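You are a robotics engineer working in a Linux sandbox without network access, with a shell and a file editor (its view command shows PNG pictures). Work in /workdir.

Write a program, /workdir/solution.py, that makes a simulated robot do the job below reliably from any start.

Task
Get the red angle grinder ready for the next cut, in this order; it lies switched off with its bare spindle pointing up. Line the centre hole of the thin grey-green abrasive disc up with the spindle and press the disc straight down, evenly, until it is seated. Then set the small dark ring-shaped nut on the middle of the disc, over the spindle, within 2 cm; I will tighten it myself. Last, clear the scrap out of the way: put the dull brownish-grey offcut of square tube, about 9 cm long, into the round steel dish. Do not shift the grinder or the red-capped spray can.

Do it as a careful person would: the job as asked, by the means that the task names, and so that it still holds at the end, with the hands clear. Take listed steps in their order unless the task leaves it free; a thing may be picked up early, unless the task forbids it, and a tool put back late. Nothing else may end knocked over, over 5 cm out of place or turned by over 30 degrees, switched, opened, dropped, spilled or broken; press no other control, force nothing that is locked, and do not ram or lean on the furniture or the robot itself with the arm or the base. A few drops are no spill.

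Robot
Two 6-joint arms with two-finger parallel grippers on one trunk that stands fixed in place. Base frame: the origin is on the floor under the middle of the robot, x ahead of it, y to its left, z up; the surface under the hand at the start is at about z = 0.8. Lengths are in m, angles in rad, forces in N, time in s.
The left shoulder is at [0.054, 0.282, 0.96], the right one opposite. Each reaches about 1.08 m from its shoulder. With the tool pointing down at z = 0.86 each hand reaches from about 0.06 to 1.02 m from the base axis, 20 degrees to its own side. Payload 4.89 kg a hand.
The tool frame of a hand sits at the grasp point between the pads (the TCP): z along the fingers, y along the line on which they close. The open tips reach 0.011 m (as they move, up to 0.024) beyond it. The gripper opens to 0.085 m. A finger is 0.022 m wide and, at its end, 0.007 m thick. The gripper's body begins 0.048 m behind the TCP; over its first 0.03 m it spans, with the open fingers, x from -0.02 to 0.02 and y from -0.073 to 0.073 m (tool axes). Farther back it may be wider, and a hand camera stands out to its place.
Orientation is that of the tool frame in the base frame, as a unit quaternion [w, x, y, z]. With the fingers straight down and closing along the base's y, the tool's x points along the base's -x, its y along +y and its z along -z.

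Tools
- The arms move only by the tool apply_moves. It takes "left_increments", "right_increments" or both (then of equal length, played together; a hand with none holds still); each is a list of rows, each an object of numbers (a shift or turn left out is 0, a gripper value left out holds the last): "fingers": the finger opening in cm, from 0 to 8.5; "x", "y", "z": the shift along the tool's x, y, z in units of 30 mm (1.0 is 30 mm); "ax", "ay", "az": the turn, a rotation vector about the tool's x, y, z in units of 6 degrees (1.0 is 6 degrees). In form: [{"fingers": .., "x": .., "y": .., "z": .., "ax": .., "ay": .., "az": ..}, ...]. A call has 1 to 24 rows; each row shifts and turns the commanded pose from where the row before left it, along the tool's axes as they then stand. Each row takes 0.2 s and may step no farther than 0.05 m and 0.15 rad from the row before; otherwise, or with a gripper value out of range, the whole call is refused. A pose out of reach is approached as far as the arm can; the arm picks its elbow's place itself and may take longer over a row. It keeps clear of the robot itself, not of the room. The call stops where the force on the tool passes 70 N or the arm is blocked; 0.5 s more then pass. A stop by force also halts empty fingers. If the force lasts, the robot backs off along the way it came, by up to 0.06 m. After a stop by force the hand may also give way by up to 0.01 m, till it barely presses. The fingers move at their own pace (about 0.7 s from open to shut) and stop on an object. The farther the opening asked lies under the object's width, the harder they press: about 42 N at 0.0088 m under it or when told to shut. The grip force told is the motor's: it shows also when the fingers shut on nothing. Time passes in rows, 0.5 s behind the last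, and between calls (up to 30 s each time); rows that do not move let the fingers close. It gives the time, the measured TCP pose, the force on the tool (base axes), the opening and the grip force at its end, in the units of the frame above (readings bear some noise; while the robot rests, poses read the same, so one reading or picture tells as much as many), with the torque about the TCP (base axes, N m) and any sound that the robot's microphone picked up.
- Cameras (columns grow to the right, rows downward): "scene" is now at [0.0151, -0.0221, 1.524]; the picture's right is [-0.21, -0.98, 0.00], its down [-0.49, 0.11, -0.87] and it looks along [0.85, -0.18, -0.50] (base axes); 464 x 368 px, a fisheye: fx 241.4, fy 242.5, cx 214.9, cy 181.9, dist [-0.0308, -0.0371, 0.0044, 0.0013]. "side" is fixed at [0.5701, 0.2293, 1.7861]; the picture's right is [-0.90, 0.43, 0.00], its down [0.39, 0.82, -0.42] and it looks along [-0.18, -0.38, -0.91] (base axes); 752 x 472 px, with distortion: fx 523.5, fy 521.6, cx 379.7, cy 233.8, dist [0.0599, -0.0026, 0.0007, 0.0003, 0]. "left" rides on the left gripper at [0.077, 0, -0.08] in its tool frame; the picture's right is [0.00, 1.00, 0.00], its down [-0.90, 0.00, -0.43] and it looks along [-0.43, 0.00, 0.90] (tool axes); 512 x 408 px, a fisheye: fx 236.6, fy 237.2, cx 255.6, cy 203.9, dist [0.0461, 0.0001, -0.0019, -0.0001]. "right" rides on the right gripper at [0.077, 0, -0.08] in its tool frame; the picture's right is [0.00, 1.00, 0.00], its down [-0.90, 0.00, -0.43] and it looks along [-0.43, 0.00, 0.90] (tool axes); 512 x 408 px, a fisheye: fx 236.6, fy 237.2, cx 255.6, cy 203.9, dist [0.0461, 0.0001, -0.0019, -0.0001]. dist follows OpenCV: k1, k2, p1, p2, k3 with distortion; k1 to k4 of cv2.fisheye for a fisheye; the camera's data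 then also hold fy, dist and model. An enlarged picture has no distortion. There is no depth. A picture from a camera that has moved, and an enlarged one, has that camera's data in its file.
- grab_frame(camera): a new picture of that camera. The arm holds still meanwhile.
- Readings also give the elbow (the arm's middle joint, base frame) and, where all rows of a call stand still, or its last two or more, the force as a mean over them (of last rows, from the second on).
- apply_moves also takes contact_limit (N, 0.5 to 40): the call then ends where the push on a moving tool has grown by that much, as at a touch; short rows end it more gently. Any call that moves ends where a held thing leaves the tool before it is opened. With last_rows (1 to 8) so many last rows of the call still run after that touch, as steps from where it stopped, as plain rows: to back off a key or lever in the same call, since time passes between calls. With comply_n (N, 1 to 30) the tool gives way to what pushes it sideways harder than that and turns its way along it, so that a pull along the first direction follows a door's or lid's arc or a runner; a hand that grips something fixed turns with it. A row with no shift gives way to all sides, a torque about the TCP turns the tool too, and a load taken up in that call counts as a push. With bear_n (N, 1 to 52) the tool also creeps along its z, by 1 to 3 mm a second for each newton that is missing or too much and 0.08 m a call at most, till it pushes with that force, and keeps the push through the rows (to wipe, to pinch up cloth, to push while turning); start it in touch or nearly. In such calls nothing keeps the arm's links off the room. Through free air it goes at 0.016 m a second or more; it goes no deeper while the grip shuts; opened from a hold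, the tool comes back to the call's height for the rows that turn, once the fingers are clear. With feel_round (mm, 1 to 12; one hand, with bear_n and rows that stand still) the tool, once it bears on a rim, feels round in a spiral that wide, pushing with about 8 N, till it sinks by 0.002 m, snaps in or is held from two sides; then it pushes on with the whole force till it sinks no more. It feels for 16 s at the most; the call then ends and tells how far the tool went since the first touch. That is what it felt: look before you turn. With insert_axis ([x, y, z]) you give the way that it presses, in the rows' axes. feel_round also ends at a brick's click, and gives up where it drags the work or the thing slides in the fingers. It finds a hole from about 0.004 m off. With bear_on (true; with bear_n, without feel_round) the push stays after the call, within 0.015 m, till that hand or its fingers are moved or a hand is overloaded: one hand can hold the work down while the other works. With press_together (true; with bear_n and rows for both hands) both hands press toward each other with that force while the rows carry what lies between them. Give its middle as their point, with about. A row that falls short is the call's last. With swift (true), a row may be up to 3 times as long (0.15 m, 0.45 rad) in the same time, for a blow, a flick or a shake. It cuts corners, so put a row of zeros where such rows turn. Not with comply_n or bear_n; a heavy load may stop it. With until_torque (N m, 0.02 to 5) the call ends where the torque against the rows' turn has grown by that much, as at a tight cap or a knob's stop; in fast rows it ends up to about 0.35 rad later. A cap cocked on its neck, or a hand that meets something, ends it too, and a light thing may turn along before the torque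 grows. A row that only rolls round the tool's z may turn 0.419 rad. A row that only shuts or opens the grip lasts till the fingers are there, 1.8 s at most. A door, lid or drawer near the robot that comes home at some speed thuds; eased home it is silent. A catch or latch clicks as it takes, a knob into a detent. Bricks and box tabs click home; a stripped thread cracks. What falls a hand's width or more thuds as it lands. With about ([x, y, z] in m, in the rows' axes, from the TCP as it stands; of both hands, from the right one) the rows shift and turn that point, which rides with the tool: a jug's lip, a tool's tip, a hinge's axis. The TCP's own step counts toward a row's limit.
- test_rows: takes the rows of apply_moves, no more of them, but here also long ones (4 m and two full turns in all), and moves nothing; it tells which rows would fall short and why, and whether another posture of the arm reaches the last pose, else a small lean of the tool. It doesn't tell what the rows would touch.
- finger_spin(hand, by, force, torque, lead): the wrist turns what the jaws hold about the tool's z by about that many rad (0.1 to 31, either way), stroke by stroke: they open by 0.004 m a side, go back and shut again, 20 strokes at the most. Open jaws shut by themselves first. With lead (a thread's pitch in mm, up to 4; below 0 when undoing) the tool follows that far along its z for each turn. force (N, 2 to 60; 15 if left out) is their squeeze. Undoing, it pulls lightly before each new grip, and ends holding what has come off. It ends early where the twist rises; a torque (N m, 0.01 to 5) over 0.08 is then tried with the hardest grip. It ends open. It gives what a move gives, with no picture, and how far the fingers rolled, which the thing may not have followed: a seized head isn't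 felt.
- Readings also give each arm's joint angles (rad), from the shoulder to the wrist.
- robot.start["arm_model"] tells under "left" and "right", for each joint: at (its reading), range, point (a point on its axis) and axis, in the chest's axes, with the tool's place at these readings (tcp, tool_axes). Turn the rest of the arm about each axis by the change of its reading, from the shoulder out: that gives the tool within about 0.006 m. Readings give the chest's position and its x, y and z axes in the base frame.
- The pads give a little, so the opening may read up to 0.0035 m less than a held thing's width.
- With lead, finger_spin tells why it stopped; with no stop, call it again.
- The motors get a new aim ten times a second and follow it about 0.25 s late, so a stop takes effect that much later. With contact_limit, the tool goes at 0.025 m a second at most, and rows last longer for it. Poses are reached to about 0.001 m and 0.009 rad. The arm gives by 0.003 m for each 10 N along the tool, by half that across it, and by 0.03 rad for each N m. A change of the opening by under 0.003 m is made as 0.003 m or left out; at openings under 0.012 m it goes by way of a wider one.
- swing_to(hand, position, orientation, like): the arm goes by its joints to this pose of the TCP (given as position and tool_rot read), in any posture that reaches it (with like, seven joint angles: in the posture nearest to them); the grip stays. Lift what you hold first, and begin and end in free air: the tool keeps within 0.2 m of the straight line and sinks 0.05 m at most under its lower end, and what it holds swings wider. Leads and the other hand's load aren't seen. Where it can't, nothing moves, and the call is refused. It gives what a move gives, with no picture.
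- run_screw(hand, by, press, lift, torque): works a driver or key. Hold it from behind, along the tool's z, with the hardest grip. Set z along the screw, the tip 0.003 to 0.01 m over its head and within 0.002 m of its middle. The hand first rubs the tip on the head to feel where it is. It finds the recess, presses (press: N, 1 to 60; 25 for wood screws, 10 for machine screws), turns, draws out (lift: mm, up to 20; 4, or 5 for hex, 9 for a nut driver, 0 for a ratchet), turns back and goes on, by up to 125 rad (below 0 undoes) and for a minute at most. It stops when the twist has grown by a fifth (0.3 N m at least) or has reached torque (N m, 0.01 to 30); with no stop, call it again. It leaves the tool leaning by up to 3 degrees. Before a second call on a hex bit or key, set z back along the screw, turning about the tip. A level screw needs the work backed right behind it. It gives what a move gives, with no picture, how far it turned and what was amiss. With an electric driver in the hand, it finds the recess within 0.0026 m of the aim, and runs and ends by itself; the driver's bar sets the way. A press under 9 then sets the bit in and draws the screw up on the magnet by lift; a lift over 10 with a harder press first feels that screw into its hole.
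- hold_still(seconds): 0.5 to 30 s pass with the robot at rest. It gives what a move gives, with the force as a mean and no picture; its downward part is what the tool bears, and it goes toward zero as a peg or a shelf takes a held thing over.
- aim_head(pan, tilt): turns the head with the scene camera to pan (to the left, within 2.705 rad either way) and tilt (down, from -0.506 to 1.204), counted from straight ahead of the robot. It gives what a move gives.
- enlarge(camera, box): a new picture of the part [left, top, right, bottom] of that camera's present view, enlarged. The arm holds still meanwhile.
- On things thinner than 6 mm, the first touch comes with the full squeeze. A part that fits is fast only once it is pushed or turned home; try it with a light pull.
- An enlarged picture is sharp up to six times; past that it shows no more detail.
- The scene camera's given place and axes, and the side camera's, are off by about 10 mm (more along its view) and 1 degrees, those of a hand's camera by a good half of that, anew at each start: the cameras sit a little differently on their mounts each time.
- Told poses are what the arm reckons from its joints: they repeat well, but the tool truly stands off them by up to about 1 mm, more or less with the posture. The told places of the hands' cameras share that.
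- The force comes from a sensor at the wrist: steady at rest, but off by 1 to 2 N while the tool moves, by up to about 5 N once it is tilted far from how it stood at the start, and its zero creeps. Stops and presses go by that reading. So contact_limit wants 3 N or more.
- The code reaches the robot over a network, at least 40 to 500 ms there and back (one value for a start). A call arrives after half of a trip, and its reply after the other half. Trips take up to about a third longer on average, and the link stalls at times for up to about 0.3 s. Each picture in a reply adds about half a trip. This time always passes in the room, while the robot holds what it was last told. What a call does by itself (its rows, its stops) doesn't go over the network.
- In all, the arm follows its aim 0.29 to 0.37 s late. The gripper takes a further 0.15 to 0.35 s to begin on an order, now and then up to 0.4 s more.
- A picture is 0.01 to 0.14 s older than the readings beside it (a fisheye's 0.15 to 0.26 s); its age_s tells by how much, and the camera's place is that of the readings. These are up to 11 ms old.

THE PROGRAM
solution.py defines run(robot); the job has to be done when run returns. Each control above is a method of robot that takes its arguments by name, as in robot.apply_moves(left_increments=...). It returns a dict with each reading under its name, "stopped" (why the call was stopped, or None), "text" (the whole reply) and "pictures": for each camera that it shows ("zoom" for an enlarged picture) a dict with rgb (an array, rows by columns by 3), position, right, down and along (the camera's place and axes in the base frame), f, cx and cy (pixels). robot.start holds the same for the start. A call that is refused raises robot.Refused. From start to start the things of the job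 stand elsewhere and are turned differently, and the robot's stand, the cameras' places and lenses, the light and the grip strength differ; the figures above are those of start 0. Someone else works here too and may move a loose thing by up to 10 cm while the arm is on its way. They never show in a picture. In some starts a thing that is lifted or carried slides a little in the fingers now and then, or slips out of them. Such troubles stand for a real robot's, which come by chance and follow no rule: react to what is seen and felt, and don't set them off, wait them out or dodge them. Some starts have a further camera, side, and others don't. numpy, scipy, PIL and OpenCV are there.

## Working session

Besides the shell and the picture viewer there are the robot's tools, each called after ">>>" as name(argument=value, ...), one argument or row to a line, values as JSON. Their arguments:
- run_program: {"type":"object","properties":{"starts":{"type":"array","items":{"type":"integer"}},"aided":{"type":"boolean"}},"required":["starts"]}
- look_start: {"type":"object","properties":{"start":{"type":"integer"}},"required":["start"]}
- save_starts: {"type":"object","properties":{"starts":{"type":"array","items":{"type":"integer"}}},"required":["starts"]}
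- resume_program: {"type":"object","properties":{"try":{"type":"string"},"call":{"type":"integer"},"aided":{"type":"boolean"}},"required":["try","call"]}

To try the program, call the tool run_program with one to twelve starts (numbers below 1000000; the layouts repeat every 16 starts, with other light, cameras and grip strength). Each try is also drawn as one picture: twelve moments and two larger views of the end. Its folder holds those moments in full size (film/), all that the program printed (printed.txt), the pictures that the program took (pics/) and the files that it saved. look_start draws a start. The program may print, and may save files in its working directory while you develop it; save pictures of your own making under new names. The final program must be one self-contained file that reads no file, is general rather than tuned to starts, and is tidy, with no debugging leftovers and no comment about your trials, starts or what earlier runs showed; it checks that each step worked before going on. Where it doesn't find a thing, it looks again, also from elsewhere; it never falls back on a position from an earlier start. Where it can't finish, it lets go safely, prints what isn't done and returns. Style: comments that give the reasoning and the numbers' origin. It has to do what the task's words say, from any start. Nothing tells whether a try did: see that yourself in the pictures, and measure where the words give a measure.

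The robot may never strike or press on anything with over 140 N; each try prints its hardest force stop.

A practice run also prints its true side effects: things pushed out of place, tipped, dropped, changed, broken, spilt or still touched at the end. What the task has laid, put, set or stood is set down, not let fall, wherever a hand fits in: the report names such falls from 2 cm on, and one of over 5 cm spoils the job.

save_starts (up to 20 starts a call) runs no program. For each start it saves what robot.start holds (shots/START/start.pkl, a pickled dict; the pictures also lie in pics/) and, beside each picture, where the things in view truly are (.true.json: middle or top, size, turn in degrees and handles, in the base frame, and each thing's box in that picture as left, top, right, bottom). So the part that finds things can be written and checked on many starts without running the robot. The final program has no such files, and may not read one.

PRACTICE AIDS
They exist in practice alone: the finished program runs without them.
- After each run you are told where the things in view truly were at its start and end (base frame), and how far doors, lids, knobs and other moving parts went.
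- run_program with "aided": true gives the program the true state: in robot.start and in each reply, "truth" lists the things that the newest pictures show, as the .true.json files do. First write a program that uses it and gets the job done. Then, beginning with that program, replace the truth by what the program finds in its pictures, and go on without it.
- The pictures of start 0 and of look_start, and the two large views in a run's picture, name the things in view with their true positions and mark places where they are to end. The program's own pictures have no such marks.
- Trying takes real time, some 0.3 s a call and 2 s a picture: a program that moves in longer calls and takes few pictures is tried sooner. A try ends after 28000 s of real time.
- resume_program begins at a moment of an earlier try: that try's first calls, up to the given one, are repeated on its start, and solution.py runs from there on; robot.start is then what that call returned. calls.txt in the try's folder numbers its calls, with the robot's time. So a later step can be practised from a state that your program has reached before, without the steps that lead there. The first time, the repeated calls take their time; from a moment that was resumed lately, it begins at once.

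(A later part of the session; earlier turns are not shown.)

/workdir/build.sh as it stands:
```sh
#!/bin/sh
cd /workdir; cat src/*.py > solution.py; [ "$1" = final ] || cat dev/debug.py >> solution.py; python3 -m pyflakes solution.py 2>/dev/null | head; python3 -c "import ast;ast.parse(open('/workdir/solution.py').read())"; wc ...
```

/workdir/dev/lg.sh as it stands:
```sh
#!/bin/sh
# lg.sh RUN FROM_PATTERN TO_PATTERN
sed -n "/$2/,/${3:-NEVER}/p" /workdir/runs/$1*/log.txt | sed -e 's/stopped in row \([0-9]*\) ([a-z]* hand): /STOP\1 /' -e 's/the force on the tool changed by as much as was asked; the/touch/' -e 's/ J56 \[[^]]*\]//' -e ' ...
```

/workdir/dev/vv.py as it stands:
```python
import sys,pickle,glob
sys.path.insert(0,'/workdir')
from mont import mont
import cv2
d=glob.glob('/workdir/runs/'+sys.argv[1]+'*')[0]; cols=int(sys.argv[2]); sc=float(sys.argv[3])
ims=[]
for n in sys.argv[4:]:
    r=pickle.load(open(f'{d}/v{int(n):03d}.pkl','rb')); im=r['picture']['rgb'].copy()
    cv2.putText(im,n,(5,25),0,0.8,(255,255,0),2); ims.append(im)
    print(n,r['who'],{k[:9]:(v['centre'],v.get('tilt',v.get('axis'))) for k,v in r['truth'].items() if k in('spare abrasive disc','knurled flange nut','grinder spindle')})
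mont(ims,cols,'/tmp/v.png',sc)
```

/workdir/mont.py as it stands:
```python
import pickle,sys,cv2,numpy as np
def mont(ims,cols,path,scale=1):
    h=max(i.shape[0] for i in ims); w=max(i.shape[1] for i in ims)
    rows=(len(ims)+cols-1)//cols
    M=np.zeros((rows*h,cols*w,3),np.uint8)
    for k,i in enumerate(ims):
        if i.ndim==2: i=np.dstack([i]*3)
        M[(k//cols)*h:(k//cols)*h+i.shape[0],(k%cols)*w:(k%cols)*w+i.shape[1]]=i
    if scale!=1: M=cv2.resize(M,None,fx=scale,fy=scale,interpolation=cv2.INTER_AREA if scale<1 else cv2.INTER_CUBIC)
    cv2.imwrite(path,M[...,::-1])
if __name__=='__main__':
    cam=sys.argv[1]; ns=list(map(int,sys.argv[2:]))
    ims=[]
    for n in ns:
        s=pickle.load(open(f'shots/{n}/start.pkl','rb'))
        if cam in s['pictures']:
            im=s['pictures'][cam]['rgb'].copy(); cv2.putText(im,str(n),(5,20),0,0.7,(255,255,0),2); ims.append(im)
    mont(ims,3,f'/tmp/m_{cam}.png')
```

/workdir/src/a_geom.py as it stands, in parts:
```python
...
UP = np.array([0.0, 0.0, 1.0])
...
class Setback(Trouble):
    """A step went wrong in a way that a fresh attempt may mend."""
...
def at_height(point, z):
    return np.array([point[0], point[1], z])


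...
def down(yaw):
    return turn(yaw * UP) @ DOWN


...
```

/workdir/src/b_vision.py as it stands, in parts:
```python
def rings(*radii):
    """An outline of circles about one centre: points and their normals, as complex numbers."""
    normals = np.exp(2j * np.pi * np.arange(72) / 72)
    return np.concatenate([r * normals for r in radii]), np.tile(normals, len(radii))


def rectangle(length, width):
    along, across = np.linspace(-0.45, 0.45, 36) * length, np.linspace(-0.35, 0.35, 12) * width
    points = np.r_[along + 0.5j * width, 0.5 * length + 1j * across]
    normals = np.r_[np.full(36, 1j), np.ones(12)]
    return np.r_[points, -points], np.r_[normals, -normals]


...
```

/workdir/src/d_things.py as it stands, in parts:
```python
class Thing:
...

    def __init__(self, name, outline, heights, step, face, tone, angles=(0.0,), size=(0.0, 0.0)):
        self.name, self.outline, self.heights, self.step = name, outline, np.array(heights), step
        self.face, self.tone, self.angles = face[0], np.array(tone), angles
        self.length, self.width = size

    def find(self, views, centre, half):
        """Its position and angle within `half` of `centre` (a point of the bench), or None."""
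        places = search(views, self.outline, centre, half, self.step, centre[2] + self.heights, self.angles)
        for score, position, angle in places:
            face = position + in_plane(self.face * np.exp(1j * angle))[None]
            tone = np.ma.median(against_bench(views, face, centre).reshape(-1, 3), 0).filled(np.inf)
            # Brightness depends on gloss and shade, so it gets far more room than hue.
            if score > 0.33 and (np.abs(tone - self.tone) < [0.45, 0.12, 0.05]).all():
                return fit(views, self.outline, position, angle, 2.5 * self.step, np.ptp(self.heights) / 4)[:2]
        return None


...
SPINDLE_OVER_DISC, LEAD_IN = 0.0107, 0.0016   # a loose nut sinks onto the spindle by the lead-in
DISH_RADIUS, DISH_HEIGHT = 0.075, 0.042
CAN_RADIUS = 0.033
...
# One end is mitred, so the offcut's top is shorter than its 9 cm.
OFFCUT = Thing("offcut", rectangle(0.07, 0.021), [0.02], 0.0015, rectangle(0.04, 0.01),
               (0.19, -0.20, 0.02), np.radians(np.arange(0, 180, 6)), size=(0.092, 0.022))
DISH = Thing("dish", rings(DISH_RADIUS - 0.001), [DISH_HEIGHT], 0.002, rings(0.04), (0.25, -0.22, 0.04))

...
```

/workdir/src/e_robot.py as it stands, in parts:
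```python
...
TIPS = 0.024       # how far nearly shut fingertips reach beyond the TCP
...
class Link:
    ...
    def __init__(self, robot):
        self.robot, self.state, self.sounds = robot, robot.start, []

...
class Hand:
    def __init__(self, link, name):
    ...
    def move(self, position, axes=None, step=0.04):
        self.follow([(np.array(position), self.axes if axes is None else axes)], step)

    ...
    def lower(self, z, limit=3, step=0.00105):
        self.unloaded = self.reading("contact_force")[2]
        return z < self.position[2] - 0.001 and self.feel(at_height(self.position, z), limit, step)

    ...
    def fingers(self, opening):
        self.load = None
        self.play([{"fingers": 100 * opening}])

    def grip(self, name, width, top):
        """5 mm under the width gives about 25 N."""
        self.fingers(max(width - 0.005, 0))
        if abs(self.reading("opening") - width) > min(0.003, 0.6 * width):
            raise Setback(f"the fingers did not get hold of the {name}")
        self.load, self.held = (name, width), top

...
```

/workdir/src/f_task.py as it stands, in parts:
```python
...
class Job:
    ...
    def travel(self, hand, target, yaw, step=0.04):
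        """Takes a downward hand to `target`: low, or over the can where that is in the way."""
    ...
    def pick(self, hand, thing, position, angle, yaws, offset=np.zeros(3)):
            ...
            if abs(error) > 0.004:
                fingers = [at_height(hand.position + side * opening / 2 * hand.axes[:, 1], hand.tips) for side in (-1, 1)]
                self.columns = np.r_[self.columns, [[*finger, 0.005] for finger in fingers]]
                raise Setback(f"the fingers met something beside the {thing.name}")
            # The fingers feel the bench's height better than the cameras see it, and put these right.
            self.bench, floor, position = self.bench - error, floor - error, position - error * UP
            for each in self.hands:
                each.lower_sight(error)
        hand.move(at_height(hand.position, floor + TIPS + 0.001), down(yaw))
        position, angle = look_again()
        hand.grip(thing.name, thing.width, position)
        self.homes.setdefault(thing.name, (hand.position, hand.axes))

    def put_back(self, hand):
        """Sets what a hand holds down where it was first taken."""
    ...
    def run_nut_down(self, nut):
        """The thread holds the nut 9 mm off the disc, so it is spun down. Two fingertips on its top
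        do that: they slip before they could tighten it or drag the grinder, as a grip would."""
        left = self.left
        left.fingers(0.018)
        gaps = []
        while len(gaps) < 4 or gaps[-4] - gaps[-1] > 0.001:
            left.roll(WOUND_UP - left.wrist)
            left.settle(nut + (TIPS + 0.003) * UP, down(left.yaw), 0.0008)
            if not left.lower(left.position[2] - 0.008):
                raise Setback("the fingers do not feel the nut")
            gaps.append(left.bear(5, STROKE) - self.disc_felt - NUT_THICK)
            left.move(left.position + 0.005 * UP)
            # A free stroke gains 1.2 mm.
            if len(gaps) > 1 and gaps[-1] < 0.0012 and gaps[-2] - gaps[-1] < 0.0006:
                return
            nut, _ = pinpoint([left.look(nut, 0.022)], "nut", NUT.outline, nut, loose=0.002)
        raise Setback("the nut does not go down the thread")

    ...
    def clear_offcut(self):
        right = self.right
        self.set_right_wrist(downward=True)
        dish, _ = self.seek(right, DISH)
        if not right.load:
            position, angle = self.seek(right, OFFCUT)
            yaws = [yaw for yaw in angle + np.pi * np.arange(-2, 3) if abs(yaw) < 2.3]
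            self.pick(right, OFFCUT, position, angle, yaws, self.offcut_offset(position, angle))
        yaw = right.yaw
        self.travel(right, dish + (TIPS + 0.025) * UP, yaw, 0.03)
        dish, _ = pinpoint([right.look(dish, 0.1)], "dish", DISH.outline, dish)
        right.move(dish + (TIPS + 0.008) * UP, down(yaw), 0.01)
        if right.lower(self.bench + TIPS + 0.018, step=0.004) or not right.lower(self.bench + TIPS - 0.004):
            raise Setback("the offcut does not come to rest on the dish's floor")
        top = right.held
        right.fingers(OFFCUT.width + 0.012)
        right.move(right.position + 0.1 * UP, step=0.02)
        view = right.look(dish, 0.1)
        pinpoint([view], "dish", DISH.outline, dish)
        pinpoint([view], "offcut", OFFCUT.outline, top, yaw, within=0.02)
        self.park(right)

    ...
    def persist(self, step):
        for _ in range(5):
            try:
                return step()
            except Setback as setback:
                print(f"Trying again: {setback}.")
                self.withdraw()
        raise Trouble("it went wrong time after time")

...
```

View /tmp/v.png

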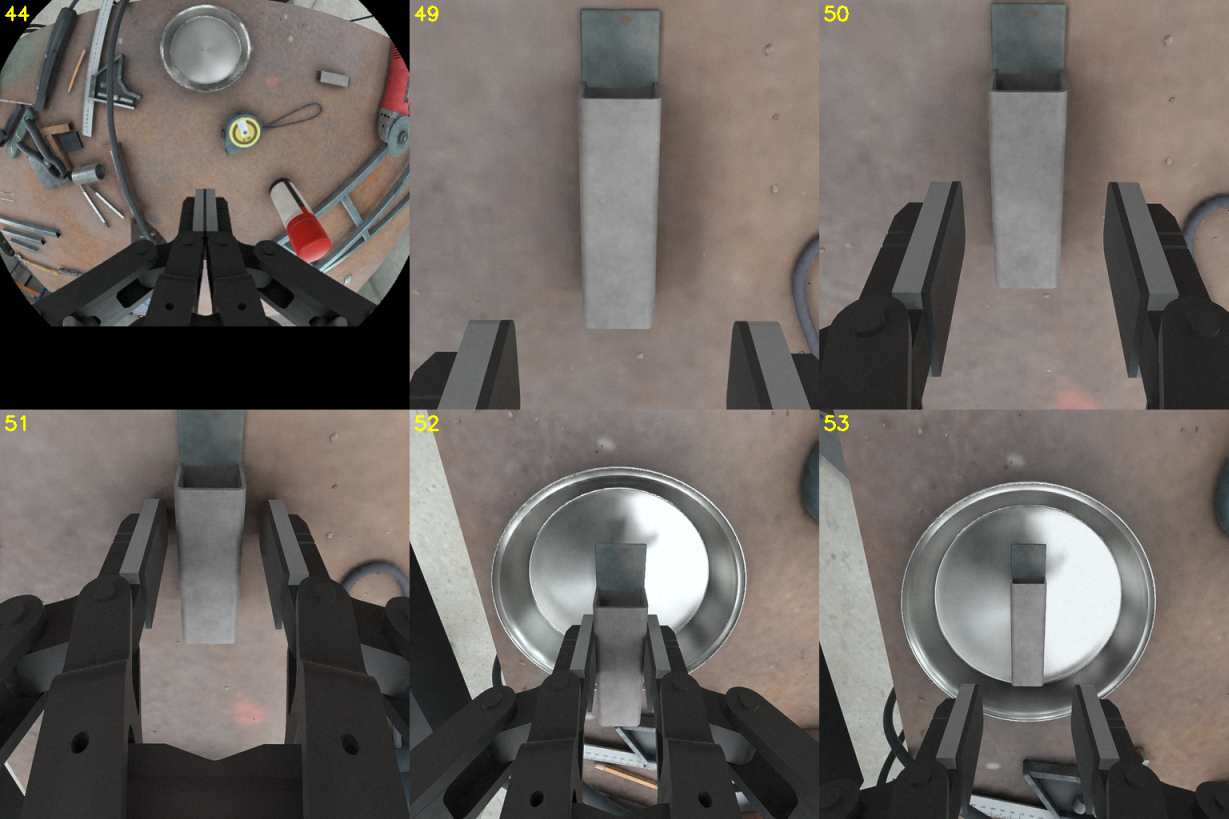

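```bash
cd /workdir; sh dev/lg.sh 024_start1 'FIND nut \[2' 'set_right_wrist:679' | grep -vE 'travel|seek:|rise:|park:|brake:|run_nut_down:[0-9]* L n[0-9]* .*[0-9] $|withdraw' | cut -c1-165 | head -100
```

```text
 FIND nut [22 23 24] -> [ 0.5499 -0.0094 0.8077] 0 [0.83 0.29 0.25] 0.53 TRUE [0.55 -0.01 0.804] 0
#66 126.1 pick:706 L n1 [0.5797 -0.0692 1.0998] F [0.0 0.4 -0.1] op 0.0461 
 PIN pick:709 nut [25] -> [ 0.5508 -0.0086 0.8077] -5 [0.72] 0.94 TRUE [0.55 -0.01 0.804] 0
#69 131.1 pick:710 L n6 [0.5509 -0.0094 0.8517] F [-0.2 0.2 -0.6] op 0.0461 
 PIN pick:709 nut [26] -> [ 0.551 -0.0087 0.8077] 2 [0.7] 0.96 TRUE [0.55 -0.01 0.804] 0
#71 132.7 pick:710 L n3 [0.5505 -0.0084 0.8395] F [-0.2 0.3 0.0] op 0.0461 
#72 137.7 pick:712 L n23 [0.5511 -0.0089 0.821] F [0.3 -0.1 0.6] op 0.0461 cl3 STOP22 touch 
#73 139.0 pick:722 L n3 [0.5508 -0.0089 0.8242] F [-0.5 0.7 -0.1] op 0.0461 
 PIN pick:723 nut [27] -> [ 0.551 -0.0086 0.8065] -6 [0.67] 0.97 TRUE [0.55 -0.01 0.804] 0
#75 140.6 pick:724 L n1 [0.5507 -0.0089 0.8242] F [0.0 0.6 0.3] op 0.0319 
 PIN nut_on_disc:826 disc [28 29 30] -> [0.4925 0.1266 0.8776] 0 [0.8] 0.55 TRUE [0.492 0.125 0.877] 1
 NOD None hub [0.4925 0.1266 0.8776] [0.2 0.17 0.14] TRUE [0.55 -0.018 0.804] 0
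 FIND nut [31 32 33] -> [ 0.5496 -0.0171 0.8065] -1 [0.83 0.29 0.26] 0.51 TRUE [0.55 -0.018 0.804] 0
#94 167.5 pick:706 L n1 [0.5798 -0.0696 1.0993] F [-0.2 -0.4 -0.7] op 0.0461 
 PIN pick:709 nut [34] -> [ 0.5505 -0.0163 0.8065] 6 [0.72] 0.94 TRUE [0.55 -0.018 0.804] 0
#97 172.5 pick:710 L n6 [0.551 -0.0165 0.8502] F [0.2 0.6 0.2] op 0.0461 
 PIN pick:709 nut [35] -> [ 0.5506 -0.0163 0.8065] 13 [0.71] 0.96 TRUE [0.55 -0.018 0.804] 0
#99 174.1 pick:710 L n3 [0.5501 -0.0162 0.8387] F [-0.1 0.5 0.0] op 0.0461 
#100 178.9 pick:712 L n23 [0.5506 -0.0165 0.8212] F [0.4 -0.1 0.0] op 0.0461 cl3 STOP21 touch 
#101 180.3 pick:722 L n3 [0.5507 -0.0167 0.8244] F [-0.2 -0.1 0.1] op 0.0461 
 PIN pick:723 nut [36] -> [ 0.5509 -0.0164 0.8067] 5 [0.67] 0.99 TRUE [0.55 -0.018 0.804] 0
#103 181.9 pick:724 L n1 [0.5507 -0.0167 0.8244] F [-0.5 -0.1 0.1] op 0.0319 
 PIN nut_on_disc:826 disc [37 38 39] -> [0.4924 0.1267 0.8776] 0 [0.81] 0.52 TRUE [0.492 0.125 0.877] 1
 NOD None hub [0.4924 0.1267 0.8776] [0.21 0.16 0.14] TRUE [0.551 -0.029 0.804] 0
 FIND nut [40 41 42] -> [ 0.5504 -0.0281 0.8067] 2 [0.81 0.29 0.24] 0.53 TRUE [0.551 -0.029 0.804] 0
#122 208.7 pick:706 L n1 [0.5796 -0.077 1.0991] F [0.0 0.4 -0.6] op 0.0461 
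 PIN pick:709 nut [43] -> [ 0.5514 -0.0272 0.8067] -6 [0.71] 0.98 TRUE [0.551 -0.029 0.804] 0
#125 213.7 pick:710 L n6 [0.5522 -0.0272 0.8508] F [-0.1 -0.1 -0.1] op 0.0461 
!! TROUBLE pick:709 the nut is not where it was
 PIN pick:709 nut [44] -> None None [0.05] 0.98 TRUE [0.563 0.047 0.804] 0
 PIN nut_on_disc:826 disc [45 46 47] -> [0.4926 0.1265 0.8776] 0 [0.8] 0.53 TRUE [0.492 0.125 0.877] 1
 NOD None hub [0.4926 0.1265 0.8776] [0.21 0.16 0.14] TRUE [0.563 0.047 0.804] 0
 FIND nut [48 49 50] -> [0.5627 0.0478 0.8067] 0 [0.83 0.3 0.25] 0.5 TRUE [0.563 0.047 0.804] 0
#144 239.3 pick:706 L n1 [0.5807 -0.0876 1.0991] F [0.2 0.1 -0.6] op 0.0461 
 PIN pick:709 nut [51] -> [0.5641 0.0468 0.8067] -6 [0.72] 0.97 TRUE [0.563 0.047 0.804] 0
#147 245.9 pick:710 L n6 [0.5639 0.0463 0.8513] F [-0.5 0.1 -0.2] op 0.0461 
 PIN pick:709 nut [52] -> [0.5641 0.0467 0.8067] -13 [0.7] 0.98 TRUE [0.563 0.047 0.804] 0
#149 247.6 pick:710 L n3 [0.5633 0.0475 0.8386] F [0.1 0.4 -0.2] op 0.0461 
#150 252.1 pick:712 L n23 [0.5635 0.0474 0.8213] F [-0.1 0.2 0.4] op 0.0461 cl3 STOP19 touch 
#151 253.5 pick:722 L n3 [0.5636 0.0473 0.8242] F [-0.2 0.7 -0.7] op 0.0461 
 PIN pick:723 nut [53] -> [0.5642 0.0466 0.8068] -5 [0.68] 0.99 TRUE [0.563 0.047 0.804] 0
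#153 255.3 pick:724 L n1 [0.5636 0.0473 0.8243] F [-0.1 0.5 -0.5] op 0.0319 
#161 276.7 start_nut:853 L n5 [0.4336 0.1762 0.9318] F [-0.1 0.4 -0.1] op 0.0319 
#163 278.6 start_nut:853 L n5 [0.4769 0.139 0.9328] F [-1.0 0.8 -0.4] op 0.0319 
 PIN start_nut:855 disc [54 55] -> [0.4908 0.1247 0.8779] 0 [0.7] 0.65 TRUE [0.492 0.125 0.877] 1
#165 280.7 start_nut:857 L n5 [0.4917 0.1245 0.9172] F [-0.5 0.2 -0.5] op 0.0319 
 PIN start_nut:860 nut [56] -> [0.4902 0.1252 0.8998] 8 [0.44] 0.9 TRUE [0.492 0.125 0.897] 0
#167 282.5 start_nut:861 L n4 [0.4929 0.1237 0.9162] F [0.5 0.4 -1.2] op 0.0319 
#168 284.0 start_nut:861 L n4 [0.4924 0.1244 0.9161] F [0.2 0.4 -0.2] op 0.0319 
#169 285.9 start_nut:862 L n8 [0.4923 0.1242 0.9119] F [-1.0 -0.1 -0.3] op 0.0316 cl3 STOP6 touch c 
#170 290.4 start_nut:863 L n18 [0.4916 0.1243 0.9104] F [-4.0 -1.5 2.8] op 0.0316 {'bear_n': 2.8} RF 5.2 0.891
 PIN start_nut:864 nut [57] -> [0.4914 0.1232 0.8931] 1 [0.44] 0.88 TRUE [0.492 0.124 0.89] 0
#172 292.4 start_nut:867 L n1 [0.4916 0.1243 0.9105] F [0.8 -0.6 -0.2] op 0.0409 
#173 294.0 start_nut:868 L n4 [0.4927 0.1243 0.9253] F [0.5 0.1 -0.5] op 0.0409 
#177 301.9 run_nut_down:883 L n8 [0.4915 0.1231 0.9176] F [0.2 0.6 0.6] op 0.0177 cl3 STOP5 touch c 
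#178 306.4 run_nut_down:885 L n18 [0.4917 0.1229 0.9165] F [-0.6 -0.6 4.6] op 0.0177 {'bear_n': 4.8} RF 5.5 0.8899
 PIN run_nut_down:890 nut [58] -> [0.4917 0.1214 0.8929] 0 [0.35] 0.8 TRUE [0.492 0.122 0.889] 2
#184 316.3 run_nut_down:883 L n8 [0.4911 0.121 0.9166] F [-0.1 0.0 -0.5] op 0.0177 cl3 STOP5 touch c 
#185 320.8 run_nut_down:885 L n18 [0.4916 0.1212 0.9154] F [-2.4 1.6 3.7] op 0.018 {'bear_n': 4.6} RF 4.9 0.8896
 PIN run_nut_down:890 nut [59] -> [0.4919 0.1213 0.8918] 0 [0.32] 0.77 TRUE [0.492 0.122 0.888] 2
#189 327.9 run_nut_down:883 L n8 [0.4913 0.121 0.9155] F [1.1 1.0 -0.6] op 0.0177 cl3 STOP7 touch c 
#190 332.4 run_nut_down:885 L n18 [0.4916 0.1212 0.9142] F [-3.1 1.5 5.1] op 0.018 {'bear_n': 4.7} RF 4.9 0.8896
 PIN run_nut_down:890 nut [60] -> [0.4918 0.1212 0.8906] 0 [0.32] 0.74 TRUE [0.492 0.122 0.886] 2
#194 339.1 run_nut_down:883 L n8 [0.4916 0.1211 0.9143] F [-0.1 -0.1 -0.1] op 0.0177 cl3 STOP6 touch c 
#195 343.6 run_nut_down:885 L n18 [0.4912 0.121 0.9132] F [-0.3 1.3 5.1] op 0.0177 {'bear_n': 4.2} RF 5.1 0.8896
 PIN run_nut_down:890 nut [61] -> [0.4919 0.1213 0.8894] 0 [0.33] 0.81 TRUE [0.492 0.122 0.885] 2
#199 350.4 run_nut_down:883 L n8 [0.4912 0.121 0.9134] F [0.3 0.6 0.1] op 0.0177 cl3 STOP6 touch c 
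#200 354.9 run_nut_down:885 L n18 [0.4915 0.1211 0.912] F [-1.0 0.3 5.1] op 0.018 {'bear_n': 4.1} RF 5.2 0.8896
 PIN run_nut_down:890 nut [62] -> [0.4917 0.1209 0.8877] 0 [0.32] 0.82 TRUE [0.492 0.122 0.884] 2
#204 361.6 run_nut_down:883 L n8 [0.4914 0.121 0.9122] F [0.8 -0.9 0.4] op 0.0177 cl3 STOP6 touch c 
#205 366.2 run_nut_down:885 L n18 [0.4912 0.1212 0.9109] F [-3.0 1.2 4.3] op 0.018 {'bear_n': 4.3} RF 4.8 0.8896
 PIN run_nut_down:890 nut [63] -> [0.4921 0.1211 0.8874] 0 [0.32] 0.65 TRUE [0.492 0.122 0.883] 2
#209 373.1 run_nut_down:883 L n8 [0.4916 0.1212 0.9111] F [-0.1 0.1 1.1] op 0.0177 cl3 STOP6 touch c 
#210 377.6 run_nut_down:885 L n18 [0.4908 0.1208 0.9099] F [-3.6 1.2 5.1] op 0.018 {'bear_n': 5.0} RF 4.7 0.8896
 PIN run_nut_down:890 nut [64] -> [0.492 0.121 0.8864] -1 [0.25] 0.61 TRUE [0.492 0.122 0.882] 2
#214 384.4 run_nut_down:883 L n8 [0.4914 0.1211 0.9099] F [0.2 0.2 0.7] op 0.0177 cl3 STOP6 touch c 
#215 388.9 run_nut_down:885 L n18 [0.4914 0.121 0.9099] F [-2.3 -2.3 3.2] op 0.0177 {'bear_n': 4.6} RF 5.0 0.8897
 PIN nut_on_disc:826 disc [65 66 67] -> [0.4927 0.1231 0.8776] 0 [0.8] 0.46 TRUE [0.492 0.122 0.877] 2
 NOD [0.4927 0.1226 0.8861] hub [0.4927 0.1231 0.8776] [0.63 0.22 0.16] TRUE [0.492 0.121 0.882] 2
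#231 421.9 set_right_wrist:674 R n5 [0.5499 -0.2794 1.2208] F [-0.8 -2.5 2.1] op 0.0 
#232 425.2 set_right_wrist:676 R n0 [0.5498 -0.2792 1.2212] F [0.1 1.0 -0.6] op 0.0 
 FIND dish [68 69 70] -> [ 0.3794 -0.2491 0.8413] 9 [0.68 0.24 0.21] 0.43 TRUE [0.38 -0.25 0.821] 0
 FIND offcut [71 72 73] -> [ 0.3992 -0.0738 0.8193] 91 [0.81 0.52 0.43] 0.46 TRUE [0.4 -0.064 0.81] 0
#245 441.3 pick:706 R n1 [0.4303 -0.1322 1.0996] F [0.0 0.1 0.0] op 0.036 
 PIN pick:709 offcut [74] -> [ 0.3997 -0.0725 0.8193] 91 [0.65] 0.48 TRUE [0.4 -0.064 0.81] 0
#248 448.3 pick:710 R n6 [0.3994 -0.0624 0.8625] F [0.2 0.9 -0.6] op 0.036 
 PIN pick:709 offcut [75] -> [ 0.4 -0.0728 0.8193] 90 [0.62] 0.62 TRUE [0.4 -0.064 0.81] 0
#250 449.9 pick:710 R n3 [0.3998 -0.0621 0.852] F [0.8 0.8 0.1] op 0.036 
#251 455.5 pick:712 R n24 [0.4 -0.0618 0.8274] F [-0.4 1.2 0.2] op 0.036 cl3 
#252 457.4 pick:712 R n11 [0.4001 -0.0616 0.8229] F [-0.1 0.0 -0.2] op 0.036 cl3 STOP7 touch 
#253 458.8 pick:722 R n3 [0.4002 -0.0617 0.8249] F [-0.1 1.1 0.1] op 0.036 
 PIN pick:723 offcut [76] -> [ 0.3998 -0.0719 0.8199] 90 [0.54] 0.6 TRUE [0.4 -0.064 0.81] 0
#255 460.4 pick:724 R n1 [0.4001 -0.0617 0.8249] F [-0.6 0.5 -0.2] op 0.022 
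 PIN clear_offcut:933 dish [77] -> [ 0.3792 -0.2525 0.8413] 0 [0.42] 0.38 TRUE [0.38 -0.25 0.821] 0
#258 465.9 clear_offcut:934 R n4 [0.3788 -0.2527 0.8743] F [-0.4 0.6 -0.7] op 0.022 
#259 468.6 clear_offcut:935 R n9 [0.3799 -0.2526 0.8434] F [0.0 0.8 0.3] op 0.022 cl3 STOP9 touch 
!! TROUBLE clear_offcut:936 the offcut does not come to rest on the dish's floor
 FIND dish [78 79 80] -> None None [0.64 0.24 0.2 ] 0.38 TRUE [0.38 -0.25 0.821] 0
 FIND dish [81 82 83] -> None None [0.26 0.22 0.21] 0.38 TRUE [0.38 -0.25 0.821] 0
 FIND dish [84 85 86] -> None None [0.31 0.22 0.21] 0.38 TRUE [0.38 -0.25 0.821] 0
```

```bash
cd /workdir; grep -E '^#(76|77|104|105|154) |TROUBLE' runs/024_start1/log.txt | cut -c1-260; grep -B3 -A1 TROUBLE runs/024_start3/log.txt | cut -c1-200; grep -E "FIND dish" runs/024_start1/log.txt | cut -c1-150 | tail -18 | awk '{print $3,$4,$5,$7,$8,$9,$10,$11,$12}' | head -20; python3 dev/vv.py 024_start1 3 0.8 78 79 80 >/dev/null
```

```text
#76 142.4 travel:660 L n24 [0.5396, 0.0076, 0.9318] F [-0.6, 0.6, -0.3] op 0.0273 J56 [1.573, 0.674]  stopped in row 6 (left hand): the held thing left the tool; the commanded pose is now the  
!! TROUBLE travel:660 the nut has slipped out of the fingers
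#77 143.8 withdraw:952 L n1 [0.5396, 0.0076, 0.9318] F [-0.3, 0.2, -0.2] op 0.04 J56 [1.573, 0.674]   
#104 183.3 travel:660 L n24 [0.549, -0.0159, 0.931] F [0.3, 0.7, -0.2] op 0.0273 J56 [1.571, 0.538]  stopped in row 5 (left hand): the held thing left the tool; the commanded pose is now the  
!! TROUBLE travel:660 the nut has slipped out of the fingers
#105 184.7 withdraw:952 L n1 [0.5493, -0.0159, 0.9306] F [0.2, 0.2, -0.3] op 0.04 J56 [1.571, 0.538]   
!! TROUBLE pick:709 the nut is not where it was
#154 260.9 travel:660 L n24 [0.4419, 0.164, 0.9318] F [0.0, 0.4, -0.9] op 0.0319 J56 [1.567, 1.66]   
!! TROUBLE clear_offcut:936 the offcut does not come to rest on the dish's floor
!! TROUBLE clear_offcut:936 the offcut does not come to rest on the dish's floor
!! TROUBLE clear_offcut:936 the offcut does not come to rest on the dish's floor
!! TROUBLE clear_offcut:936 the offcut does not come to rest on the dish's floor
!! TROUBLE clear_offcut:936 the offcut does not come to rest on the dish's floor
!! TROUBLE persist:965 it went wrong time after time
#71 137.7 travel:660 L n10 [0.5497, 0.04, 0.9248] F [-0.4, 0.1, 0.3] op 0.0456 J56 [1.576, 0.443]   
  PIN pick:709 nut [27] guess [0.5497 0.04   0.8082] -> [0.5503 0.0407 0.8082] -6 [0.72] 0.97 TRUE [0.55, 0.04, 0.804] 0
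#73 140.0 pick:710 L n6 [0.5503, 0.041, 0.8528] F [-0.2, 0.3, -0.4] op 0.0456 J56 [1.566, 0.438]   
!! TROUBLE pick:709 the nut is not where it was
  PIN pick:709 nut [28] guess [0.5503 0.0407 0.8082] -> None None [0.06] 0.97 TRUE [0.616, 0.054, 0.804] 0
[0, 1, 2, 4, 5, 6, 7] -> [
[68, 69, 70] [ 0.3794 -0.2491 0.8413] 9 [0.68
[78, 79, 80] None None [0.64 0.24 0.2 ]
[81, 82, 83] None None [0.26 0.22 0.21] 0.38
[84, 85, 86] None None [0.31 0.22 0.21] 0.38
[87, 88, 89] [ 0.3798 -0.2492 0.8419] 9 [0.65
[91, 92, 93] None None [0.65 0.23 0.21] 0.86
[94, 95, 96] None None [0.23 0.21 0.21] 0.86
[97, 98, 99] None None [0.3 0.22 0.21] 0.86
[100, 101, 102] [ 0.3797 -0.2489 0.8419] 10 [0.66
[104, 105, 106] None None [0.66 0.23 0.2 ]
[107, 108, 109] None None [0.24 0.23 0.21] 0.75
[110, 111, 112] None None [0.3 0.21 0.2 ]
[113, 114, 115] [ 0.3795 -0.2492 0.8419] 10 [0.64
[117, 118, 119] None None [0.66 0.24 0.19] 0.81
[120, 121, 122] None None [0.25 0.21 0.21] 0.81
[123, 124, 125] None None [0.3 0.22 0.2 ]
[126, 127, 128] [ 0.3795 -0.2491 0.8419] 10 [0.65
```

View /tmp/v.png

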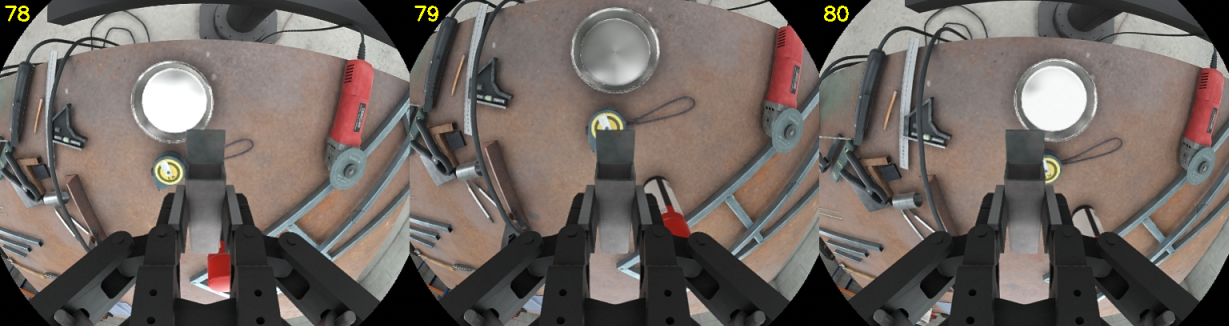

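```bash
cd /workdir; grep -h "PIN run_nut_down" runs/024_start[023]/log.txt | awk '{print $(NF-6)}' | tr '\n' ' '; python3 dev/vv.py 024_start1 4 0.6 56 57 58 64 >/dev/null
```

```text
[0.31] [0.33] [0.31] [0.29] [0.35] [0.28] [0.25] [0.32] [0.3] [0.29] [0.27] [0.31] [0.27] [0.23] [0.35] [0.35] [0.31] [0.31] [0.29] [0.27] [0.23] 
```

View /tmp/v.png

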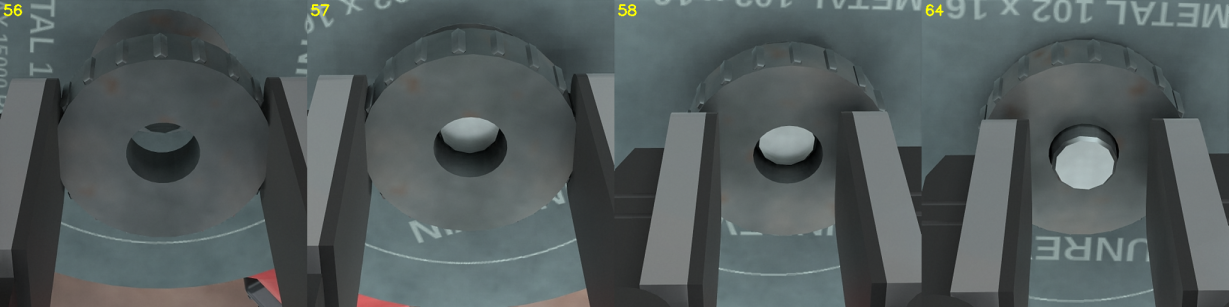

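```bash
cd /workdir; python3 - <<'E'
p='src/d_things.py'; s=open(p).read()
s=s.replace('''    def __init__(self, name, outline, heights, step, face, tone, angles=(0.0,), size=(0.0, 0.0)):
''','''    def __init__(self, name, outline, heights, step, face, tone, angles=(0.0,), size=(0.0, 0.0), shiny=False):
''')
s=s.replace('''        self.length, self.width = size
''','''        self.length, self.width = size
        # Brightness depends on gloss and shade, so it gets far more room than hue. What mirrors
        # the lamps may take nearly any tone, and has to show a clearer outline instead.
        self.room, self.least = ([np.inf, 0.3, 0.15], 0.42) if shiny else ([0.45, 0.12, 0.05], 0.33)
''')
s=s.replace('''            # Brightness depends on gloss and shade, so it gets far more room than hue.
            if score > 0.33 and (np.abs(tone - self.tone) < [0.45, 0.12, 0.05]).all():''','''            if score > self.least and (np.abs(tone - self.tone) < self.room).all():''')
s=s.replace("DISH_RADIUS, DISH_HEIGHT = 0.075, 0.042","DISH_RADIUS, DISH_HEIGHT, DISH_FLOOR = 0.075, 0.042, 0.014")
s=s.replace("rectangle(0.07, 0.021), [0.02], 0.0015","rectangle(0.07, 0.021), [0.02, 0.02 + DISH_FLOOR], 0.0015")
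s=s.replace("rings(0.04), (0.25, -0.22, 0.04))","rings(0.04), (0.25, -0.22, 0.04),\n             shiny=True)")
open(p,'w').write(s)
p='src/e_robot.py'; s=open(p).read()
s=s.replace('''        """5 mm under the width gives about 25 N."""
        self.fingers(max(width - 0.005, 0))''','''        """9 mm under the width gives the full squeeze, which none of these things minds."""
        self.fingers(max(width - 0.009, 0))''')
open(p,'w').write(s)
p='src/f_task.py'; s=open(p).read()
s=s.replace("hand.move(at_height(hand.position, floor + TIPS + 0.001), down(yaw))","hand.move(at_height(hand.position, floor + TIPS), down(yaw))")
s=s.replace("            left.move(left.position + 0.005 * UP)\n","            left.move(left.position + 0.03 * UP, step=0.015)\n")
s=s.replace('''        self.travel(right, dish + (TIPS + 0.025) * UP, yaw, 0.03)''','''        self.travel(right, dish + (TIPS + 0.04) * UP, yaw, 0.03)''')
s=s.replace('''        right.move(dish + (TIPS + 0.008) * UP, down(yaw), 0.01)
        if right.lower(self.bench + TIPS + 0.018, step=0.004) or not right.lower(self.bench + TIPS - 0.004):
            raise Setback("the offcut does not come to rest on the dish's floor")
        top = right.held
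''','''        right.move(dish + (TIPS + 0.02) * UP, down(yaw), 0.01)
        floor = self.bench + DISH_FLOOR
        # The rim is 28 mm over the floor; an offcut that has slid in the fingers touches up to 18 mm early.
        if not right.lower(floor + TIPS - 0.006, step=0.002) or right.tips > floor + 0.018:
            self.put_back(right)
            raise Setback("the offcut does not come to rest on the dish's floor")
        top = at_height(right.held, floor + OFFCUT.heights[0])
''')
s=s.replace("        for _ in range(5):\n            try:","        for _ in range(8):\n            try:")
open(p,'w').write(s)
E
cat dev/t_det.py; cat dev/t_cache.py; grep -h "FIND dish" runs/024*/log.txt | grep -v None | awk '{print $0}' | sed 's/.*\] [-0-9]* \[/[/' | cut -c1-18 | tr '\n' ' '; ./build.sh
```

```text
from common import *
for s in (0,4,5,7):
    V=views_of(s,(0,3,4,5,6)); T=truth(s); C=np.array([0.52,0,0.8])
    for name,sh,step,hs,ang,tn in [('nut',rings(0.0157,0.0052),0.0015,[0.8075],[0],'knurled flange nut'),('dish',rings(0.074),0.002,[0.842],[0],'steel parts dish'),
        ('offcut',rectangle(0.07,0.021),0.0015,[0.82],np.radians(np.arange(0,180,6)),'dull tube offcut'),('disc',rings(0.051),0.003,np.arange(0.8,1.05,0.008),[0],'spare abrasive disc'),
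        ('spindle',rings(0.005),0.0015,np.arange(0.87,0.905,0.006),[0],'grinder spindle')]:
        t=time.time()
        c=search(V,sh,C if name!='spindle' else np.array(T[tn]['centre'])+[0.01,0.01,0],0.36 if name!='spindle' else 0.05,step,hs,ang)
        p,a,q=fit(V,sh,c[0][1],c[0][2],0.004,0.01)
        print(s,name,np.round([x[0] for x in c[:3]],2),c[0][1],'fit err',np.round(1000*(p-T[tn]['centre']),1),round(np.degrees(a),1),round(q,2),'2nd',c[1][1],'%.1fs'%(time.time()-t))
from t_cal import *
import pickle
M={}
for s in range(8):
    for h,sg in (('left',1),('right',-1)):
        views=[View(pic(load(f'012_start{s}',f'{h}{k}'))) for k in range(7)]
        m,z0,n,e,k,tex=calibrate(views,np.array([0.5,sg*0.19,0.8]))
        M[s,h]=(m,z0)
pickle.dump(M,open('/workdir/dev/mounts012.pkl','wb'))
[0.61 0.26 0.25] 0 [0.58 0.17 0.17] 0 [0.64 0.28 0.25] 0 [0.68 0.24 0.21] 0 [0.65 0.2  0.17] 0 [0.66 0.2  0.17] 0 [0.64 0.19 0.17] 0 [0.65 0.2  0.16] 0 [0.65 0.25 0.24] 0 [0.68 0.23 0.22] 0 [0.65 0.26 0.25] 0 [0.67 0.22 0.22] 0 1076 solution.py
```

>>> run_program(
  starts=[1,4,5,6,7,8,9,10,11,12,13,14],
  aided=true,
)

```text
start 1: the program ran to its end; ended at 392 s after 198 calls; force stops 0; side effects: none; picture: runs/025_start1/film.png
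truly, at the start (base frame, m): grinder spindle middle [0.492, 0.125, 0.875], turned to -0.0 degrees (shut 0.0, open 360.0); knurled flange nut middle [0.55, -0.01, 0.804], turned 90.0 degrees; spare abrasive disc middle [0.67, -0.15, 1.0], turned 90.0 degrees; dull tube offcut middle [0.4, -0.064, 0.81], turned 90.0 degrees; steel parts dish middle [0.38, -0.25, 0.821], turned 90.0 degrees; lid middle [0.67, -0.15, 0.973], turned 90.0 degrees; spindle lock button middle [0.524, 0.123, 0.842], slid to -0.0 (shut 0.0, open 0.004); angle grinder middle [0.371, 0.131, 0.834], turned -3.0 degrees; grinder switch middle [0.394, 0.163, 0.83], slid to 0.0 (shut 0.0, open 0.013); spray can middle [0.67, -0.15, 0.889], turned 90.0 degrees; tape measure middle [0.521, -0.268, 0.818], turned 113.0 degrees; earth clamp middle [0.727, -0.435, 0.909], turned 96.0 degrees
truly, at the end (base frame, m): grinder spindle middle [0.492, 0.125, 0.875], turned to -110.3 degrees (shut 0.0, open 360.0); knurled flange nut middle [0.492, 0.125, 0.882], turned 131.0 degrees; spare abrasive disc middle [0.492, 0.125, 0.877], turned 27.0 degrees; dull tube offcut middle [0.379, -0.255, 0.824], turned 90.0 degrees; steel parts dish middle [0.38, -0.25, 0.821], turned 90.0 degrees; lid middle [0.67, -0.15, 0.973], turned 90.0 degrees; tape lock middle [0.529, -0.303, 0.818], slid to 0.0 (shut 0.0, open 0.012); tape measure middle [0.521, -0.268, 0.818], turned 113.0 degrees; marked wedge middle [0.665, 0.269, 0.838], turned 152.0 degrees; spray can middle [0.67, -0.15, 0.889], turned 90.0 degrees; earth clamp middle [0.727, -0.435, 0.909], turned 96.0 degrees; spindle lock button middle [0.524, 0.125, 0.842], slid to -0.0 (shut 0.0, open 0.004); earth clamp lever middle [0.733, -0.483, 0.926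], turned to -0.3 degrees (shut -4.0, open 36.0); grinder switch middle [0.393, 0.162, 0.832], slid to -0.0 (shut 0.0, open 0.013); wrist strap middle [0.494, -0.156, 0.803]; angle grinder middle [0.371, 0.129, 0.834], turned -2.0 degrees
truly, parts that move: grinder spindle turns from 0 (shut) to 360 (open) degrees: -0 at the start, -110.4 to -0 on the way, -110.3 at the end; spindle lock button slides from 0 (shut) to 4 (open) mm: -0 at the start, -0 to -0 on the way, -0 at the end; grinder switch slides from 0 (shut) to 13 (open) mm: 0 at the start, 0 to 0 on the way, -0 at the end; earth clamp lever turns from -4 (shut) to 36 (open) degrees: -0.3 at the start, -0.3 to -0.3 on the way, -0.3 at the end; tape lock slides from 0 (shut) to 12 (open) mm: 0 at the start, 0 to 0 on the way, 0 at the end; tape hook slides from 0 (shut) to 1000 (open) mm: -0 at the start, -0 to -0 on the way, -0 at the end; mains switch turns from 0 (shut) to 90 (open) degrees: 90 at the start, 90 to 90 on the way, 90 at the end; long tube tail turns from -30 (shut) to 90 (open) degrees: -0 at the start, -0 to -0 on the way, -0 at the end
The disc is seated, the nut lies loose on it, and the offcut is in the dish.

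start 4: the program ran to its end; ended at 370 s after 189 calls; force stops 0; side effects: none; picture: runs/025_start4/film.png
truly, at the start (base frame, m): grinder spindle middle [0.443, 0.176, 0.874], turned to -0.0 degrees (shut 0.0, open 360.0); knurled flange nut middle [0.5, 0.04, 0.804], turned 90.0 degrees; spare abrasive disc middle [0.62, -0.1, 1.0], turned 90.0 degrees; dull tube offcut middle [0.35, -0.014, 0.81], turned 90.0 degrees; steel parts dish middle [0.33, -0.2, 0.821], turned 90.0 degrees; earth clamp middle [0.677, -0.385, 0.909], turned 96.0 degrees; earth clamp lever middle [0.683, -0.432, 0.926], turned to -0.3 degrees (shut -4.0, open 36.0); lid middle [0.62, -0.1, 0.973], turned 90.0 degrees; spindle lock button middle [0.474, 0.173, 0.842], slid to -0.0 (shut 0.0, open 0.004); spray can middle [0.62, -0.1, 0.889], turned 90.0 degrees; marked wedge middle [0.615, 0.32, 0.838], turned 152.0 degrees; tape hook middle [0.518, -0.244, 0.818], slid to -0.0 (shut 0.0, open 1.0); tape lock middle [0.479, -0.252, 0.818], slid to 0.0 (shut 0.0, open 0.012); rusty angle iron middle [0.702, -0.475, 0.825], turned -174.0 degrees; tape measure middle [0.471, -0.218, 0.818], turned 113.0 degrees; welded chair frame middle [0.676, 0.276, 0.813], turned 138.0 degrees
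truly, at the end (base frame, m): grinder spindle middle [0.444, 0.174, 0.875], turned to -3.3 degrees (shut 0.0, open 360.0); knurled flange nut middle [0.444, 0.173, 0.883], turned 65.0 degrees; spare abrasive disc middle [0.444, 0.174, 0.877], turned 124.0 degrees; dull tube offcut middle [0.329, -0.202, 0.824], turned 90.0 degrees; steel parts dish middle [0.33, -0.2, 0.821], turned 90.0 degrees; lid middle [0.62, -0.1, 0.973], turned 90.0 degrees; earth clamp middle [0.675, -0.385, 0.903], turned 96.0 degrees; earth clamp lever middle [0.68, -0.433, 0.92], turned to -0.3 degrees (shut -4.0, open 36.0); marked wedge middle [0.615, 0.32, 0.838], turned 152.0 degrees; tape lock middle [0.479, -0.252, 0.818], slid to 0.0 (shut 0.0, open 0.012); tape measure middle [0.471, -0.218, 0.818], turned 113.0 degrees; spray can middle [0.62, -0.1, 0.889], turned 90.0 degrees; grinder switch middle [0.346, 0.213, 0.832], slid to 0.0 (shut 0.0, open 0.013); angle grinder middle [0.323, 0.18, 0.834], turned -3.0 degrees; welded chair frame middle [0.676, 0.276, 0.813], turned 138.0 degrees; wrist strap middle [0.444, -0.105, 0.803]
truly, parts that move: grinder spindle turns from 0 (shut) to 360 (open) degrees: -0 at the start, -3.7 to -0 on the way, -3.3 at the end; earth clamp lever turns from -4 (shut) to 36 (open) degrees: -0.3 at the start, -0.3 to -0.3 on the way, -0.3 at the end; spindle lock button slides from 0 (shut) to 4 (open) mm: -0 at the start, -0 to -0 on the way, -0 at the end; tape hook slides from 0 (shut) to 1000 (open) mm: -0 at the start, -0 to -0 on the way, -0 at the end; tape lock slides from 0 (shut) to 12 (open) mm: 0 at the start, 0 to 0 on the way, 0 at the end; grinder switch slides from 0 (shut) to 13 (open) mm: 0 at the start, 0 to 0 on the way, 0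 at the end; mains switch turns from 0 (shut) to 90 (open) degrees: 90 at the start, 90 to 90 on the way, 90 at the end; long tube tail turns from -30 (shut) to 90 (open) degrees: -0 at the start, -0 to -0 on the way, -0 at the end
The disc is seated, the nut lies loose on it, and the offcut is in the dish.

start 5: the program ran to its end; ended at 414 s after 194 calls; force stops 0; side effects: none; picture: runs/025_start5/film.png
truly, at the start (base frame, m): grinder spindle middle [0.542, 0.176, 0.875], turned to -0.0 degrees (shut 0.0, open 360.0); knurled flange nut middle [0.6, 0.04, 0.804], turned 90.0 degrees; spare abrasive disc middle [0.72, -0.1, 1.0], turned 90.0 degrees; dull tube offcut middle [0.45, -0.014, 0.81], turned 90.0 degrees; steel parts dish middle [0.43, -0.2, 0.821], turned 90.0 degrees; spindle lock button middle [0.574, 0.173, 0.842], slid to -0.0 (shut 0.0, open 0.004); grinder switch middle [0.444, 0.214, 0.83], slid to 0.0 (shut 0.0, open 0.013); angle grinder middle [0.421, 0.181, 0.834], turned -3.0 degrees; lid middle [0.72, -0.1, 0.973], turned 90.0 degrees; marked wedge middle [0.715, 0.32, 0.838], turned 152.0 degrees; tape measure middle [0.571, -0.218, 0.818], turned 113.0 degrees
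truly, at the end (base frame, m): grinder spindle middle [0.542, 0.174, 0.875], turned to -76.5 degrees (shut 0.0, open 360.0); knurled flange nut middle [0.542, 0.174, 0.882], turned 174.0 degrees; spare abrasive disc middle [0.542, 0.174, 0.877], turned 57.0 degrees; dull tube offcut middle [0.43, -0.199, 0.824], turned 89.0 degrees; steel parts dish middle [0.43, -0.2, 0.821], turned 90.0 degrees; spindle lock button middle [0.574, 0.173, 0.842], slid to -0.0 (shut 0.0, open 0.004); grinder switch middle [0.444, 0.213, 0.832], slid to -0.0 (shut 0.0, open 0.013); tape measure middle [0.571, -0.218, 0.818], turned 113.0 degrees; lid middle [0.72, -0.1, 0.973], turned 90.0 degrees; angle grinder middle [0.421, 0.18, 0.834], turned -3.0 degrees; tape hook middle [0.618, -0.244, 0.818], slid to -0.0 (shut 0.0, open 1.0); marked wedge middle [0.715, 0.32, 0.838], turned 152.0 degrees; earth clamp middle [0.778, -0.385, 0.909], turned 96.0 degrees; earth clamp lever middle [0.783, -0.432, 0.926], turned to -0.3 degrees (shut -4.0, open 36.0); combination square middle [0.466, -0.46, 0.809], turned 164.0 degrees; rule lock nut middle [0.474, -0.487, 0.812], turned to 0.0 degrees (shut 0.0, open 120.0)
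truly, parts that move: grinder spindle turns from 0 (shut) to 360 (open) degrees: -0 at the start, -77.1 to 0.1 on the way, -76.5 at the end; spindle lock button slides from 0 (shut) to 4 (open) mm: -0 at the start, -0 to -0 on the way, -0 at the end; grinder switch slides from 0 (shut) to 13 (open) mm: 0 at the start, 0 to 0 on the way, -0 at the end; earth clamp lever turns from -4 (shut) to 36 (open) degrees: -0.3 at the start, -0.3 to -0.3 on the way, -0.3 at the end; tape hook slides from 0 (shut) to 1000 (open) mm: -0 at the start, -0 to -0 on the way, -0 at the end; tape lock slides from 0 (shut) to 12 (open) mm: 0 at the start, 0 to 0 on the way, 0 at the end; mains switch turns from 0 (shut) to 90 (open) degrees: 90 at the start, 90 to 90 on the way, 90 at the end; long tube tail turns from -30 (shut) to 90 (open) degrees: -0 at the start, -0 to -0 on the way, -0 at the end
The disc is seated, the nut lies loose on it, and the offcut is in the dish.

start 6: the program ran to its end; ended at 493 s after 217 calls; force stops 0; side effects: none; picture: runs/025_start6/film.png
truly, at the start (base frame, m): grinder spindle middle [0.492, 0.175, 0.875], turned to -0.0 degrees (shut 0.0, open 360.0); knurled flange nut middle [0.55, 0.04, 0.804], turned 90.0 degrees; spare abrasive disc middle [0.67, -0.1, 1.0], turned 90.0 degrees; dull tube offcut middle [0.4, -0.014, 0.81], turned 90.0 degrees; steel parts dish middle [0.38, -0.2, 0.821], turned 90.0 degrees; lid middle [0.67, -0.1, 0.973], turned 90.0 degrees; tape measure middle [0.521, -0.218, 0.818], turned 113.0 degrees; angle grinder middle [0.371, 0.181, 0.834], turned -3.0 degrees; grinder switch middle [0.394, 0.213, 0.83], slid to 0.0 (shut 0.0, open 0.013); earth clamp middle [0.727,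 -0.385, 0.909], turned 96.0 degrees; earth clamp lever middle [0.733, -0.433, 0.926], turned to -0.3 degrees (shut -4.0, open 36.0); marked wedge middle [0.665, 0.319, 0.838], turned 152.0 degrees; spray can middle [0.67, -0.1, 0.889], turned 90.0 degrees; wrist strap middle [0.494, -0.106, 0.803]; combination square middle [0.416, -0.46, 0.809], turned 164.0 degrees; rule lock nut middle [0.424, -0.487, 0.812], turned to 0.0 degrees (shut 0.0, open 120.0)
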